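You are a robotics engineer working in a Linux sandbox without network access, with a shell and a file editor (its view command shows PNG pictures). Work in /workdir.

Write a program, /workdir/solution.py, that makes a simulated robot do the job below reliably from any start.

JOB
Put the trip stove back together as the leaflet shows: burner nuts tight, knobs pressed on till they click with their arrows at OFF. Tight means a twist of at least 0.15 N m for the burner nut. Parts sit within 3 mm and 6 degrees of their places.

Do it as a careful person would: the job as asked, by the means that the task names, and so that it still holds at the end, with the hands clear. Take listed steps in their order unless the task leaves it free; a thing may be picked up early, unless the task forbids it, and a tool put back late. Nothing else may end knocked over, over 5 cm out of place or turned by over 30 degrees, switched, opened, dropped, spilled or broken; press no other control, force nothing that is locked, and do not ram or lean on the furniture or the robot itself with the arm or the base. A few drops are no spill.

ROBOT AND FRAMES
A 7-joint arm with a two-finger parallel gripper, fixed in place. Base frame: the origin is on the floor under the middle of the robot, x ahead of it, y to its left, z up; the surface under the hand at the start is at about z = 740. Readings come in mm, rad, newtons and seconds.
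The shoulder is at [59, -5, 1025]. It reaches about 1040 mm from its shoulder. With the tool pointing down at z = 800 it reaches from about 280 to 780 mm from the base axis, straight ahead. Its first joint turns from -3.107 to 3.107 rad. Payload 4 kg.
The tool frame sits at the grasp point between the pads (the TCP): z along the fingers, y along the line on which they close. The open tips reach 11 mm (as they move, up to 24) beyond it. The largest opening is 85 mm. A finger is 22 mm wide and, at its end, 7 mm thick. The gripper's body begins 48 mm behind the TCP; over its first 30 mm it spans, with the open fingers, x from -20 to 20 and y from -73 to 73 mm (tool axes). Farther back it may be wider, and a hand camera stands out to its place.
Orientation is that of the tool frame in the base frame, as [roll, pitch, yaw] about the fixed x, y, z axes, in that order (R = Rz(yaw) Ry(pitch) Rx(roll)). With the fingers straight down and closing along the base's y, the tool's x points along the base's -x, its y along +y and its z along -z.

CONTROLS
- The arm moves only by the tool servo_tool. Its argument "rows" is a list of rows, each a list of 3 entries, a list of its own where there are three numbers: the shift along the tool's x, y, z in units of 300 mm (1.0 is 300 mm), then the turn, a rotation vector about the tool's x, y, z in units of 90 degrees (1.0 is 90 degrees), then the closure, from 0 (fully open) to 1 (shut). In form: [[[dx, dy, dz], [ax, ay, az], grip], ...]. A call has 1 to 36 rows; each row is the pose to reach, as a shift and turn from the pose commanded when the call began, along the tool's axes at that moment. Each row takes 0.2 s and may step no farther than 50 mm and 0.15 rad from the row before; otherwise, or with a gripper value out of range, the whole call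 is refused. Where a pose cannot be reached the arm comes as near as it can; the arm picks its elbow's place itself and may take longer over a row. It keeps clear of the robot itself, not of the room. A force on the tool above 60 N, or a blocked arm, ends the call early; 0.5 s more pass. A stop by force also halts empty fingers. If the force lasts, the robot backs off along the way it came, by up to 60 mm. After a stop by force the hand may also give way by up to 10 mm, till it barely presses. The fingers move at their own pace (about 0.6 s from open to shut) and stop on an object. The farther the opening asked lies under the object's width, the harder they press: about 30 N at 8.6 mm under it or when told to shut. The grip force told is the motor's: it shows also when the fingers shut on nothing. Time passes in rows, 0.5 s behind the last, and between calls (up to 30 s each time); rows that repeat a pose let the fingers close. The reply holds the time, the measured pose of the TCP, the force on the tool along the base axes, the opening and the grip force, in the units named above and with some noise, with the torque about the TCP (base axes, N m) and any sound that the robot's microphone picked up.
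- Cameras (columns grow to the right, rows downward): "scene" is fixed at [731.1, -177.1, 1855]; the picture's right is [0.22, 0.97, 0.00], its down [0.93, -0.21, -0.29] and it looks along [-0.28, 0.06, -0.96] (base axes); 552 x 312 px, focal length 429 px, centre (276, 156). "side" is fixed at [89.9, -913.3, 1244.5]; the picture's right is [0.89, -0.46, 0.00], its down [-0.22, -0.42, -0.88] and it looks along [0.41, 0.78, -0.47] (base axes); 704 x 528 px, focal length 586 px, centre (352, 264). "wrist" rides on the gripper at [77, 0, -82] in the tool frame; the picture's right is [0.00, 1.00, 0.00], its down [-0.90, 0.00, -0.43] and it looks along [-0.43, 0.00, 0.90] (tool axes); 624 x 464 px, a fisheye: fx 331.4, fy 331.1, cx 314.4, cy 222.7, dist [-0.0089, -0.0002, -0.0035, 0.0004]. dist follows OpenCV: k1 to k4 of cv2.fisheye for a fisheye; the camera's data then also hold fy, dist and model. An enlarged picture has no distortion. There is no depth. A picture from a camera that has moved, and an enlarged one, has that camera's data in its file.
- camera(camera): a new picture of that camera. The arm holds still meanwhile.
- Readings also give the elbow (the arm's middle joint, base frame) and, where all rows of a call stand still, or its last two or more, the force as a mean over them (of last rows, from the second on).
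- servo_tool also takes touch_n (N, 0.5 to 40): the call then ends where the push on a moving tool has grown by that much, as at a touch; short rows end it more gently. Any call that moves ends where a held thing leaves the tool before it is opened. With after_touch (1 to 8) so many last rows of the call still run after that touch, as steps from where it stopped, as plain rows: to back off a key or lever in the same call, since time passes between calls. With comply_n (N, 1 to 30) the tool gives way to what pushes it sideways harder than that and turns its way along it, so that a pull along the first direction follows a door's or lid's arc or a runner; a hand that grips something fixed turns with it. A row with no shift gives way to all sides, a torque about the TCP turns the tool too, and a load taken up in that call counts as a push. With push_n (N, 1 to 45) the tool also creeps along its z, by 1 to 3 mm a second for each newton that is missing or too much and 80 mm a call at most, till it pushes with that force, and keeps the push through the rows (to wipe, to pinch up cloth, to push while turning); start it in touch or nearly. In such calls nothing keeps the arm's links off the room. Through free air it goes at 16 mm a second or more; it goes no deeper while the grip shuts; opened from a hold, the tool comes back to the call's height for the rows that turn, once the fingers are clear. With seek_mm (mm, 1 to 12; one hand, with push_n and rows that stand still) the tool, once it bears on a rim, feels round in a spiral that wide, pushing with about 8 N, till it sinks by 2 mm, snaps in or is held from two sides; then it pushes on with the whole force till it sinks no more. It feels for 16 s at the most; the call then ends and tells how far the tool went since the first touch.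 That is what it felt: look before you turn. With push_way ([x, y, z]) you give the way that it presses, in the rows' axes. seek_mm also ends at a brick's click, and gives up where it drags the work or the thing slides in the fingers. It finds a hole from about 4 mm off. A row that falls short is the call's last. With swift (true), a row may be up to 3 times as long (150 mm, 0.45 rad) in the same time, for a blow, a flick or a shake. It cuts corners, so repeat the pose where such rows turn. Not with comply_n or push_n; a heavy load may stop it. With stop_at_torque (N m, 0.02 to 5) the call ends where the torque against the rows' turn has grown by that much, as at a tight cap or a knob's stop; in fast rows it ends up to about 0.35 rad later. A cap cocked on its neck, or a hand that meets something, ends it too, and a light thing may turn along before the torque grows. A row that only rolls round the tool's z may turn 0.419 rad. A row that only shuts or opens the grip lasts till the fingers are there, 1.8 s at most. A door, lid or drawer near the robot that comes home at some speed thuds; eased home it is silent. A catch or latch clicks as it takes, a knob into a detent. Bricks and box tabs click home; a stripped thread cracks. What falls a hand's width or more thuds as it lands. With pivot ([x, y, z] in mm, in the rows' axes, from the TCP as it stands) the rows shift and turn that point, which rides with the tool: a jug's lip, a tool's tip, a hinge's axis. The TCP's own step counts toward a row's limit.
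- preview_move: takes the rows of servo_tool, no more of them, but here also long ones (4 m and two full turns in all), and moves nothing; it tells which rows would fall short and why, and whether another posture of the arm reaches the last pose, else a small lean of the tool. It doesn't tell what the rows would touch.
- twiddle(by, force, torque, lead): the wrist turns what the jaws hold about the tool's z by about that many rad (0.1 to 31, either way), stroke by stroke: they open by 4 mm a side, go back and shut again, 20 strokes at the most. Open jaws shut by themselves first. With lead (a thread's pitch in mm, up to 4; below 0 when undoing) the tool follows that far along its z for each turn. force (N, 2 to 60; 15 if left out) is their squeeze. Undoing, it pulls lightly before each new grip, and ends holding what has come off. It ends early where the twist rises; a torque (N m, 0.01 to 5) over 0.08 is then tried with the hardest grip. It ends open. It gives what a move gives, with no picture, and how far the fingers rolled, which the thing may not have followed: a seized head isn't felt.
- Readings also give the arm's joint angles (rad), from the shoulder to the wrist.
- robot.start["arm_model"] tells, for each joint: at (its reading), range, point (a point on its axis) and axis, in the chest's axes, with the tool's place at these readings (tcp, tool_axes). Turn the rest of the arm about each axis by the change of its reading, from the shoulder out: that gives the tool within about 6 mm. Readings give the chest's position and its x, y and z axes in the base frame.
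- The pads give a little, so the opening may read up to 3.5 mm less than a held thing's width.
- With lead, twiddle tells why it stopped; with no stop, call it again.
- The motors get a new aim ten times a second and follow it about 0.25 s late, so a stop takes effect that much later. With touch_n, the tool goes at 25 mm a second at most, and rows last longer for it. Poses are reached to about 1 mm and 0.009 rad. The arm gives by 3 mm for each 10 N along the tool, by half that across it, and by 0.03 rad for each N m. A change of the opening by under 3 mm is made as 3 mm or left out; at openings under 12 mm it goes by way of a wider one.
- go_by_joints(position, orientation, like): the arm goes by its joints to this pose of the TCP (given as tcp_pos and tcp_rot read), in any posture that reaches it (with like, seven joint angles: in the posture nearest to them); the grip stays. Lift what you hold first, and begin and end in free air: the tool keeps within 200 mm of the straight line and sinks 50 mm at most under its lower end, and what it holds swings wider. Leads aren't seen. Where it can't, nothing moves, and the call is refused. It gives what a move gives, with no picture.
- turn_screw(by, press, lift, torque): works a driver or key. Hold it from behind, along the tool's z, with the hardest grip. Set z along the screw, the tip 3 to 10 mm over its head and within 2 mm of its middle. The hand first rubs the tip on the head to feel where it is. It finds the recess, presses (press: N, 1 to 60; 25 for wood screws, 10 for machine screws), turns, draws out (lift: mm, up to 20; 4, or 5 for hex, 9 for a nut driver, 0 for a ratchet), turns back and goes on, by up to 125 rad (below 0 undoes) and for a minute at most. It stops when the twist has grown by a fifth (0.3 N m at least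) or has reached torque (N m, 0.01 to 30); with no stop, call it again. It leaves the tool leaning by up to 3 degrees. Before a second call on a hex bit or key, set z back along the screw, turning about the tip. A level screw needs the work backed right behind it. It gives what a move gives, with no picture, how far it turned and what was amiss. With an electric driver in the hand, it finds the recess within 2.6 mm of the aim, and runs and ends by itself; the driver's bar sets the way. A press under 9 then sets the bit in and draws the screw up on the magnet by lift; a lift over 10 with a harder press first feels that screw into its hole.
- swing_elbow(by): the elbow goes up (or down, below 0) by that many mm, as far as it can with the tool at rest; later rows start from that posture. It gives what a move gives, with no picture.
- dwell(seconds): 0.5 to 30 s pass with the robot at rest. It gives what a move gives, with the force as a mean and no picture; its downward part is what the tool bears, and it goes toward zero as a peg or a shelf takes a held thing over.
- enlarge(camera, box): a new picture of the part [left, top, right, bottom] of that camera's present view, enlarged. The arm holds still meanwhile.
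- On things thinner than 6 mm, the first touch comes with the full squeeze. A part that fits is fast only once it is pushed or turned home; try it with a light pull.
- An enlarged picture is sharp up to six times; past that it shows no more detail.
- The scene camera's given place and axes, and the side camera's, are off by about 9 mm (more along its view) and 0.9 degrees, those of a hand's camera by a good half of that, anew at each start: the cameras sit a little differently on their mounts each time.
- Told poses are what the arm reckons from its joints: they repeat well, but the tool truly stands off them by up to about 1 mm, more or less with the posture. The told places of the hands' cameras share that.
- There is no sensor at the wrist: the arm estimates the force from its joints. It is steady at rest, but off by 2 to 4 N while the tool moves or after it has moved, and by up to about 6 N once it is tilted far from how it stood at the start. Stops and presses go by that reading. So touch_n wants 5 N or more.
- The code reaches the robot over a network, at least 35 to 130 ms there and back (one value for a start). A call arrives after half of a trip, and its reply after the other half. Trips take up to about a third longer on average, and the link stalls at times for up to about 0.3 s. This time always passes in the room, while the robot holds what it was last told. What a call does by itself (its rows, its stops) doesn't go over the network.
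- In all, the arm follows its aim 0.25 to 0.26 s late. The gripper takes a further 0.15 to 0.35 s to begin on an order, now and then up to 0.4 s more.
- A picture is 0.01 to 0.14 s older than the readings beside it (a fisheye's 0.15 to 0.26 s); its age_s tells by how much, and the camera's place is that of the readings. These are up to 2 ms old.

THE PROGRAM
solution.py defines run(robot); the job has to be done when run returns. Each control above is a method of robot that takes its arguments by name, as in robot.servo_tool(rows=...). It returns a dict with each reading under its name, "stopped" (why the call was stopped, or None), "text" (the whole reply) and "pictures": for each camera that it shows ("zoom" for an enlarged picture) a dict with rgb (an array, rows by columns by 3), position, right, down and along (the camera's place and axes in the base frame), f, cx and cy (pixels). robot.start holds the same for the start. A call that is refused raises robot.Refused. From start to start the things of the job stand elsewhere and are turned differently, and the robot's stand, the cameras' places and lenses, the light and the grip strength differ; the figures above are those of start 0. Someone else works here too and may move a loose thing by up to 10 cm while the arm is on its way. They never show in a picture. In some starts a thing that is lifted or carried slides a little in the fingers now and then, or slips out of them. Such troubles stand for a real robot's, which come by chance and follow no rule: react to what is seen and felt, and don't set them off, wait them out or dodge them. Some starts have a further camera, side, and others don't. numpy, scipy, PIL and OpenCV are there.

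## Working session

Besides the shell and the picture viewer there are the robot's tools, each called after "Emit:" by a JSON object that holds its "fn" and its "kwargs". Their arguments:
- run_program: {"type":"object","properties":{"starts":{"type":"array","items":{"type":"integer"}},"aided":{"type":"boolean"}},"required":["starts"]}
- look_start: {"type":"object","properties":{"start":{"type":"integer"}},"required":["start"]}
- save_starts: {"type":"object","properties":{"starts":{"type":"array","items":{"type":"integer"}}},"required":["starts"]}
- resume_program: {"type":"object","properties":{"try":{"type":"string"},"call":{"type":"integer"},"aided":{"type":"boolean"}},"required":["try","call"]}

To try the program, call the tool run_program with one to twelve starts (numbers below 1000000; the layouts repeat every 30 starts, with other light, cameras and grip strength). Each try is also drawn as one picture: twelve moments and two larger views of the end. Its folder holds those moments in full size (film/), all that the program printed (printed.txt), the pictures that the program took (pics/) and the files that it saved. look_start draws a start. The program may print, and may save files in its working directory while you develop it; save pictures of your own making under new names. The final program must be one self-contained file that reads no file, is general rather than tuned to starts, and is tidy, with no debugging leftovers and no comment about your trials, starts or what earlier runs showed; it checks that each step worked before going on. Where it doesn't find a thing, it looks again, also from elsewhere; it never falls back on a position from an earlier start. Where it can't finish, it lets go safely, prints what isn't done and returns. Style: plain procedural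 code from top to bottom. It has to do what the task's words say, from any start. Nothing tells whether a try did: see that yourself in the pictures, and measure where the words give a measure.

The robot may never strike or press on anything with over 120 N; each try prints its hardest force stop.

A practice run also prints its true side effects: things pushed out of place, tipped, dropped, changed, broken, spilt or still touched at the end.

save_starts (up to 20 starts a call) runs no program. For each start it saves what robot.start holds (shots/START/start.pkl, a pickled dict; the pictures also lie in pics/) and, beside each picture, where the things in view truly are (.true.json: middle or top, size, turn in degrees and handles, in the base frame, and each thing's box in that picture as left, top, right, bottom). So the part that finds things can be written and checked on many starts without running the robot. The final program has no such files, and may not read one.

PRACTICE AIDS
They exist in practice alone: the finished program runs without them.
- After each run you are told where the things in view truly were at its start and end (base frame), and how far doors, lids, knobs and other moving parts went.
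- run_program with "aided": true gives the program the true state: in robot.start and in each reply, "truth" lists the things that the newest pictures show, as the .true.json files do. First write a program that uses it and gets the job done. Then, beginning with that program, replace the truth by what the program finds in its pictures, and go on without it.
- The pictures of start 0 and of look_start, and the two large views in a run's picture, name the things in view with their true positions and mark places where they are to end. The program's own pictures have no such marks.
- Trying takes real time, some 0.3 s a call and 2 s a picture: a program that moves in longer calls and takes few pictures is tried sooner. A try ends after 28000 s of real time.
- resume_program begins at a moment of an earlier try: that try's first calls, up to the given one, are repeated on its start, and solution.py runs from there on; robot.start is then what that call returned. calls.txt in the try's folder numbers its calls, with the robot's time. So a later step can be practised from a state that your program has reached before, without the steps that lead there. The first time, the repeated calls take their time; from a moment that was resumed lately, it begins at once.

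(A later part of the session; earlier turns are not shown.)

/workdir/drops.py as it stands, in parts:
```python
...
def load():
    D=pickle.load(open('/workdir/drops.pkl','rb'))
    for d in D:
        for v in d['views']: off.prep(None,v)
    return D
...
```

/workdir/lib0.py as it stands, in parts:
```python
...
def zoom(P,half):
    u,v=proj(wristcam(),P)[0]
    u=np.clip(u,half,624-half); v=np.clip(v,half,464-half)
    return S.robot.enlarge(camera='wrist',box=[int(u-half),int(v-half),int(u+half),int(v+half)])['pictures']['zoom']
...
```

```bash
cd /workdir && cat nuts.py; sed -n 1330,1430p solution.py; head -5 runs/039_start1070/calls.txt; tail -30 runs/039_start1070/calls.txt | cut -c1-200; grep -n -i "click" runs/039_start1070/calls.txt | head
```

```text
import sys,glob,json,numpy as np
from PIL import Image,ImageDraw
tiles=[]
for r in sorted(sum([glob.glob('runs/%s_*'%p) for p in sys.argv[1:]],[])):
    L=[l.split() for l in open(r+'/calls.txt')]
    pics=sorted((f for f in glob.glob(r+'/pics/*.png') if not f.split('/')[-1].startswith('000')),key=lambda f:int(f.split('/')[-1].split('_')[0]))
    shots=[i for i,l in enumerate(L) if l[3] in('camera','enlarge')]
    assert len(shots)==len(pics),(r,len(shots),len(pics))
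    tw=[i for i,l in enumerate(L) if l[3]=='twiddle']
    after=sorted({min(k for k,s in enumerate(shots) if s>i) for i in tw})
    for k in after:
        im=Image.open(pics[k]).convert('RGB').resize((150,150),Image.LANCZOS)
        ImageDraw.Draw(im).text((2,2),r[-4:]+' n=%d'%sum(min(j for j,s in enumerate(shots) if s>i)==k for i in tw),fill=(0,255,255)); tiles.append(im)
W=Image.new('RGB',(1500,150*((len(tiles)+9)//10)))
for k,t in enumerate(tiles): W.paste(t,(k%10*150,k//10*150))
W.save('v/a.png')
def twiddle(by, torque):
    """Turns the nut between the jaws. Gives how far the fingers rolled."""
    S.now = S.robot.twiddle(by=by, force=15, torque=torque, lead=1)
    S.aim, S.closure = tool_pose(), 1 - S.now["grip_width"] / FULL_OPENING
    return S.now["fingers rolled"]


def tighten(place, gap):
    """Runs a nut that sits on its stud down the thread and draws it tight. True if it stopped as a tight one does."""
    S.closure = 1 - (KINDS[NUT]["width"] + 9) / FULL_OPENING
    tool = holding(NUT, (place[0] + (gap + 1.5) * UP, about_z(back_heading())), 0)
    travel(lifted(tool, 30))
    settle(*lifted(tool, 14))
    settle(*tool)
    turned, tight = 0.0, False
    for _ in range(6):
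        rolled = twiddle(float(np.clip(41 - turned, 4, 14)), 0.2)
        turned += rolled
        tight = bool(S.now["stopped"]) and (turned > 33 or rolled < 0.5)
        if tight:
            twiddle(1.5, 0.4)
            break
        settle(np.array([*tool[0][:2], tool[0][2] - min(turned, 39) / (2 * np.pi)]), S.aim[1])
    rise(25)
    move(*lifted(tool, 40))
    pause()
    return tight


def arrow_error(place):
    """How far the arrow of the knob at a place is turned from OFF."""
    view = look_at(KNOB, place)
    pose = arrow_pose(view, fit([view], OUTLINES[KNOB], place, (1, 1, 2, 0, 0, 0), (2.5, 1.2, 0.6)))
    return wrap(yaw_of(pose[1]) - yaw_of(place[1]))


def press_knob(place):
    """Takes a knob that sits on its stem by the rib, turns its arrow to OFF and presses it on. True if it clicked."""
    off = yaw_of(place[1])
    down = place[0] + (15.5 + tip_length(10)) * UP
    for _ in range(6):
        S.closure = 1 - 22 / FULL_OPENING
        travel((down + 30 * UP, attitude(off)))
        error = arrow_error(place)
        heading, turn = off + wrap(2 * error) / 2, np.clip(error, -1, 1)
        settle(down + 18 * UP, attitude(heading))
        if lower_to(down[2], 7) < 4:
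            jaws(0)
        if abs(S.now["grip_width"] - 10) < 2:
            move(S.aim[0], attitude(heading - turn))
            for force in (12, 24, 32, 40) if turn == error else ():
                follow([S.aim] * 6, push_n=force)
                if "heard" in S.now["text"]:
                    jaws(22)
                    rise(45)
                    pause()
                    catch_up()
                    return abs(arrow_error(place)) < np.radians(5)
        jaws(22)
        rise(45)
        pause()
        catch_up()
    return False


def lean_of(place):
    """How far aside of its place the green bead of a mounted screen is seen from straight above."""
    view, shifts = look_at(SCREEN, place), np.arange(-11, 11.1, 0.25)
    lines = [colours_at(view, place, np.array([[x, y, 105] for x in range(-80, 81, 5)])) for y in shifts]
    green = [np.median(np.log(colours) @ [-1, 2, -1]) if len(colours) else 0.0 for colours in lines]
    return shifts[10 + np.convolve(green, np.ones(21), "valid").argmax()]


def straighten(place):
    """Looks whether the screen at a place leans in its slot, and if so rocks it upright by its bead.
    True if it stands upright in the end."""
    ways = [holding(SCREEN, (place[0] + 33 * UP, place[1] @ about_z(turn)), lean)
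            for lean in sorted(np.arange(-0.48, 0.41, 0.04), key=abs) for turn in (0, np.pi)]
    pinch = min(ways, key=lambda pose: reach_fault(pose) + reach_fault(lifted(pose, 50)))
    S.closure = 1 - 26 / FULL_OPENING
    for tries_left in range(15, -1, -1):
        if not travel(lifted(pinch, 50)):
            return False
        lean = lean_of(place)
        if abs(lean) < 2.5:
            return True
        away = -np.sign(lean) * place[1][:, 1]
        pinch = lifted(pinch, 0.3, away)
        if tries_left and settle(*lifted(pinch, 22)) and lower_to(pinch[0][2], 7) < 4:
            settle(*pinch)
            jaws(0)
            move(*lifted(pinch, 2.2, away), step=1.5)
            settle(*pinch)
            jaws(26)
        rise(50)
    return False


# ---------------------------------------------------------------- putting a fallen part right

def find_fallen(kind, points):
1 1.0 s servo_tool
2 9.5 s go_by_joints
3 10.5 s servo_tool
4 10.6 s camera
5 13.4 s servo_tool
564 1199.7 s servo_tool
565 1200.7 s servo_tool
566 1200.8 s enlarge
567 1204.2 s servo_tool
568 1204.3 s enlarge
569 1207.1 s servo_tool
570 1207.2 s enlarge
571 1210.6 s servo_tool
572 1210.7 s enlarge
573 1211.5 s servo_tool
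574 1212.3 s servo_tool
575 1213.1 s servo_tool
576 1213.9 s servo_tool
577 1214.7 s servo_tool
578 1216.5 s servo_tool
579 1217.2 s servo_tool
580 1218.0 s servo_tool
581 1219.4 s servo_tool
582 1220.4 s servo_tool
583 1221.2 s servo_tool
584 1221.9 s servo_tool
585 1222.7 s servo_tool
586 1223.5 s servo_tool
587 1224.3 s servo_tool
588 1225.5 s servo_tool
589 1226.5 s servo_tool
590 1227.4 s servo_tool
591 1227.5 s enlarge
592 1228.3 s servo_tool
593 1229.9 s servo_tool
```

```bash
cd /workdir && python3 -c "
from PIL import Image, ImageDraw
import glob
fs=sorted(glob.glob('runs/039_start*/film.png'))
for k in range(2):
    M=Image.new('RGB',(1800,1000))
    for i,f in enumerate(fs[6*k:6*k+6]):
        im=Image.open(f).convert('RGB').crop((680,600,1240,1000)).resize((600,429))
        ImageDraw.Draw(im).text((4,4),f[14:18],fill=(0,255,255))
        M.paste(im,(600*(i%3),430*(i//3)))
    M.crop((0,0,1800,860)).save(f'v/end{k}.png')
"
```

```text
(no output)
```

View /workdir/v/end0.png

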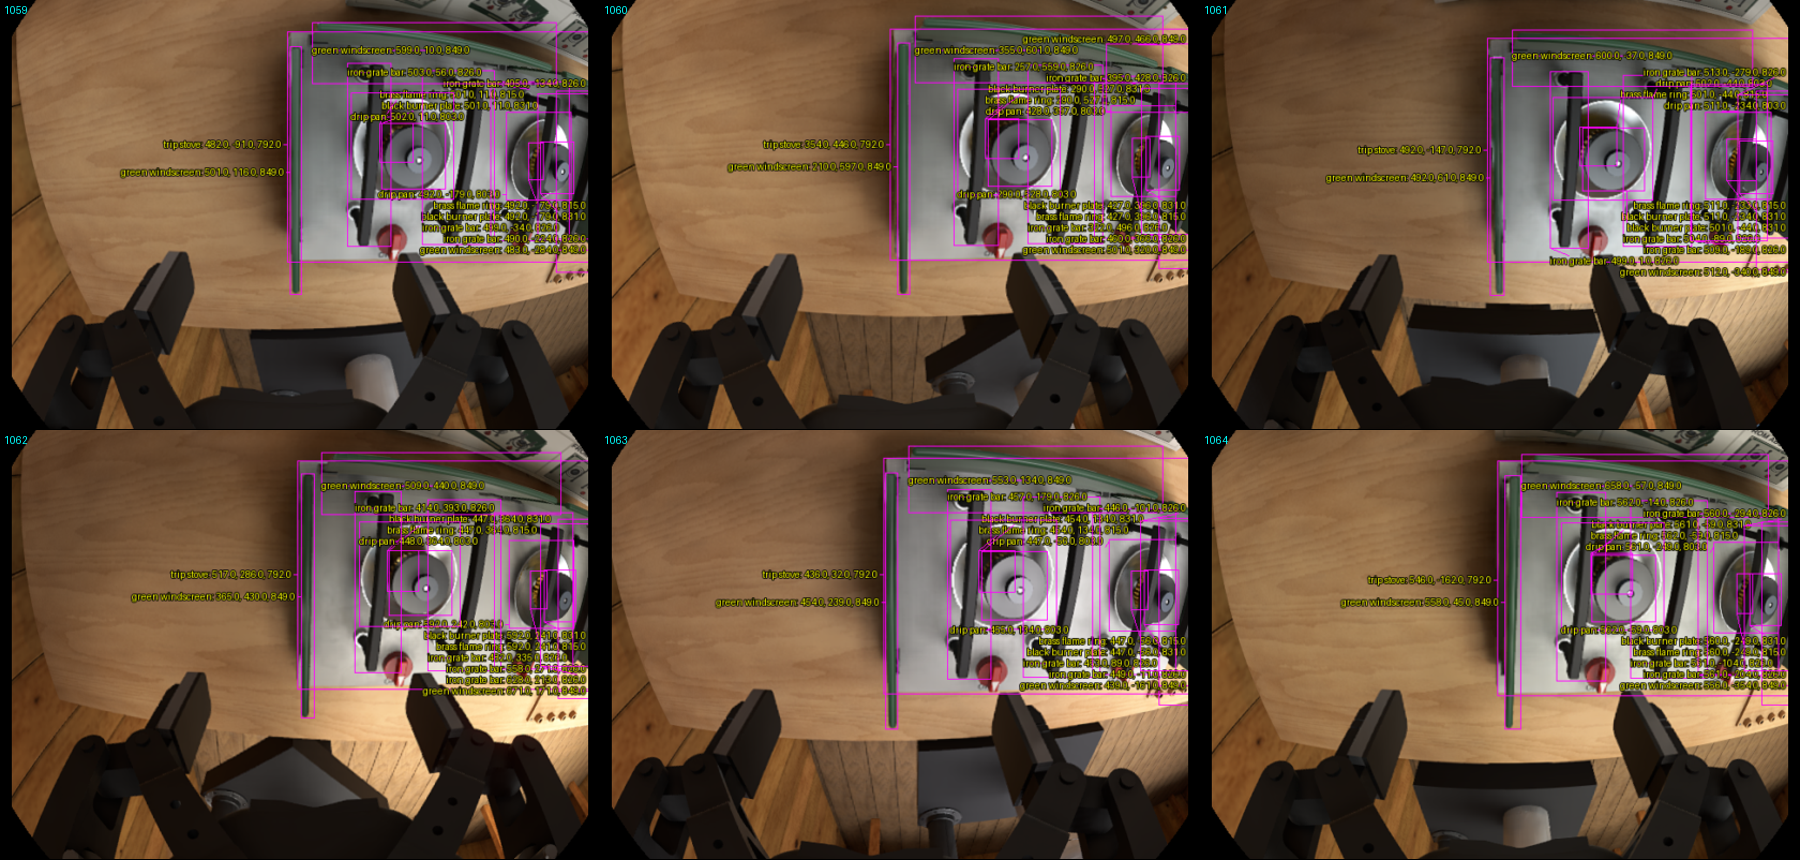

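View /workdir/v/end1.png

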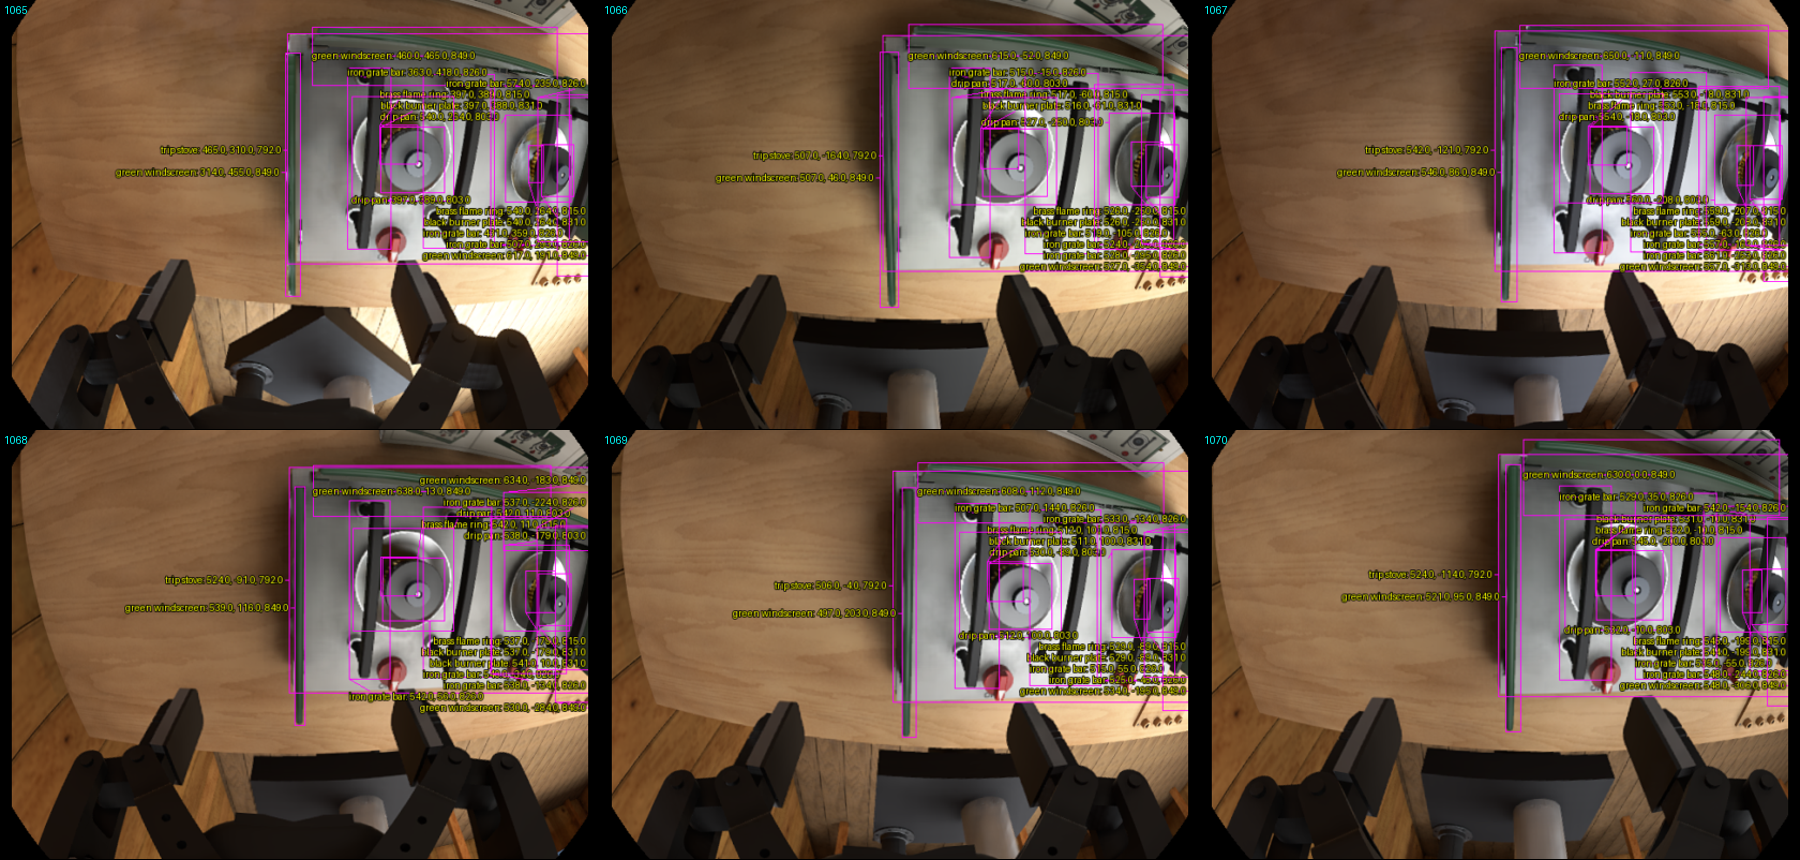

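```bash
cd /workdir && cat > kn.py <<'E'
import glob,json,numpy as np
from PIL import Image,ImageDraw
tiles=[];scr=[]
for r in sorted(glob.glob('runs/039_*')):
    pics=sorted((f for f in glob.glob(r+'/pics/*zoom.png')),key=lambda f:int(f.split('/')[-1].split('_')[0]))
    red=[]
    for f in pics:
        a=np.asarray(Image.open(f).convert('RGB').resize((60,60))).astype(float)
        c=a[24:36,24:36].reshape(-1,3)
        frac=((c[:,0]>2.2*c[:,1])&(c[:,0]>2.0*c[:,2])&(c[:,0]>50)).mean()
        j=json.load(open(f[:-4]+'.json'))
        if frac>0.4: red.append((f,np.array(j['position'])))
    last=red[-1]
    other=[x for x in red if 120<np.linalg.norm(x[1][:2]-last[1][:2])<260 and abs(x[1][2]-last[1][2])<4]
    for f,_ in (other[-1],last):
        im=Image.open(f).convert('RGB').resize((200,200),Image.LANCZOS)
        ImageDraw.Draw(im).text((2,2),r[-4:]+' '+f.split('/')[-1][:3],fill=(0,255,255)); tiles.append(im)
W=Image.new('RGB',(1600,600))
for k,t in enumerate(tiles): W.paste(t,(k%8*200,k//8*200))
W.save('v/kn.png')
E
python3 kn.py
```

```text
Traceback (most recent call last):
  File "/workdir/kn.py", line 15, in <module>
    for f,_ in (other[-1],last):
                ~~~~~^^^^
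IndexError: list index out of range
```

```bash
cd /workdir && cat > kn.py <<'E'
import glob,json,numpy as np
from PIL import Image,ImageDraw
tiles=[]
for r in sorted(glob.glob('runs/039_*')):
    pics=sorted((f for f in glob.glob(r+'/pics/*zoom.png')),key=lambda f:int(f.split('/')[-1].split('_')[0]))
    red=[]
    for f in pics:
        a=np.asarray(Image.open(f).convert('RGB').resize((60,60))).astype(float)
        c=a[15:45,15:45].reshape(-1,3)
        frac=((c[:,0]>1.5*c[:,1])&(c[:,1]<1.2*c[:,2])&(c[:,0]>40)).mean()
        j=json.load(open(f[:-4]+'.json'))
        if frac>0.2: red.append((f,np.array(j['position'])))
    last=red[-1]
    other=[x for x in red if 170<np.linalg.norm(x[1][:2]-last[1][:2])<210 and abs(x[1][2]-last[1][2])<6]
    print(r,len(red),len(other))
    for f,_ in other[-1:]+[last]:
        im=Image.open(f).convert('RGB').resize((200,200),Image.LANCZOS)
        ImageDraw.Draw(im).text((2,2),r[-4:]+' '+f.split('/')[-1][:3],fill=(0,255,255)); tiles.append(im)
W=Image.new('RGB',(1600,600))
for k,t in enumerate(tiles): W.paste(t,(k%8*200,k//8*200))
W.save('v/kn.png')
E
python3 kn.py
```

```text
runs/039_start1059 8 3
runs/039_start1060 10 3
runs/039_start1061 9 3
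runs/039_start1062 8 4
runs/039_start1063 9 3
runs/039_start1064 9 3
runs/039_start1065 9 3
runs/039_start1066 9 4
runs/039_start1067 8 4
runs/039_start1068 9 4
runs/039_start1069 9 3
runs/039_start1070 10 4
```

View /workdir/v/kn.png

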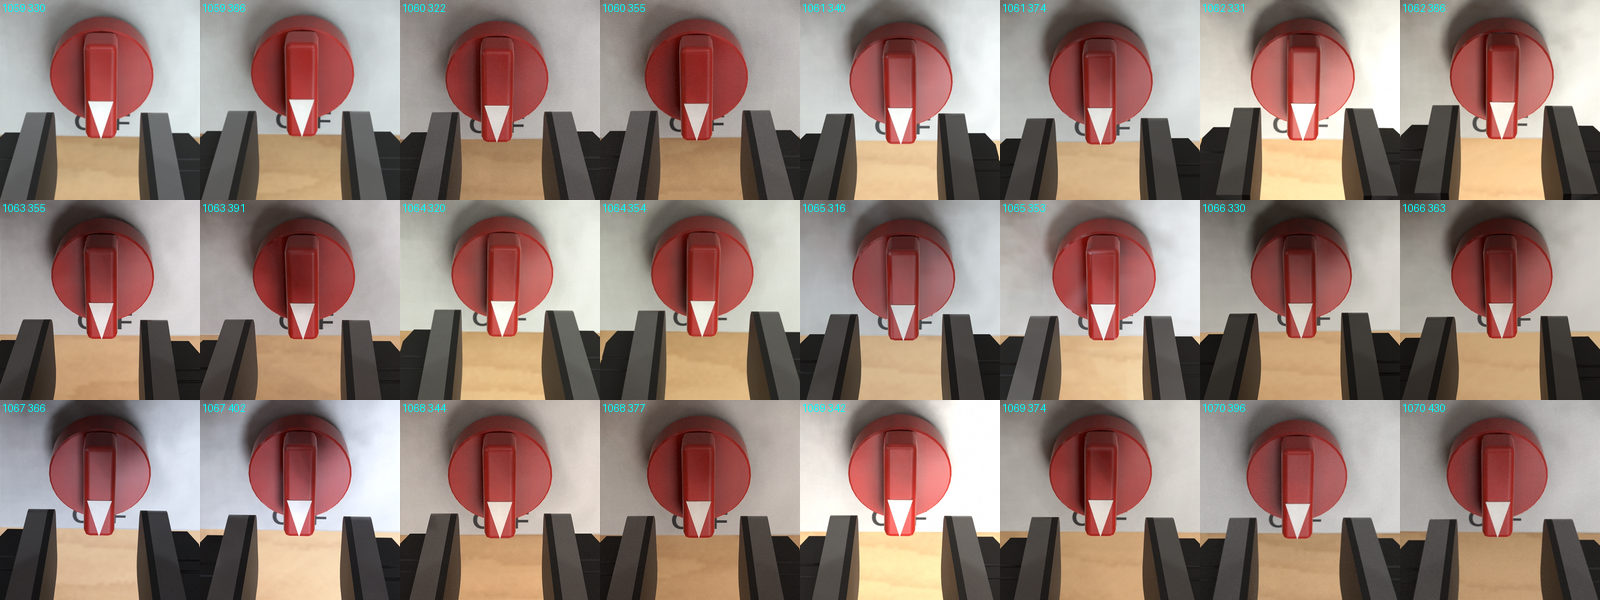

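```bash
cd /workdir; for r in runs/039_*; do cmp $r/solution.py solution.py && echo "$r: $(tr '\n' ' ' < $r/printed.txt)"; done; grep -n -E "open\(|pickle|truth|np\.load|imread|imwrite|\.save\(" solution.py; wc -l solution.py
```

```text
runs/039_start1059: The stove is put together. 
runs/039_start1060: The stove is put together. 
runs/039_start1061: The stove is put together. 
runs/039_start1062: The stove is put together. 
runs/039_start1063: A burner plate has left the hand. The stove is put together. 
runs/039_start1064: A grate bar has left the hand. The stove is put together. 
runs/039_start1065: The stove is put together. 
runs/039_start1066: The stove is put together. 
runs/039_start1067: A copper ring has left the hand. The stove is put together. 
runs/039_start1068: A burner plate has left the hand. The stove is put together. 
runs/039_start1069: The stove is put together. 
runs/039_start1070: A copper ring has left the hand. A burner plate has left the hand. A burner nut has left the hand. The stove is put together. 
1630 solution.py
```

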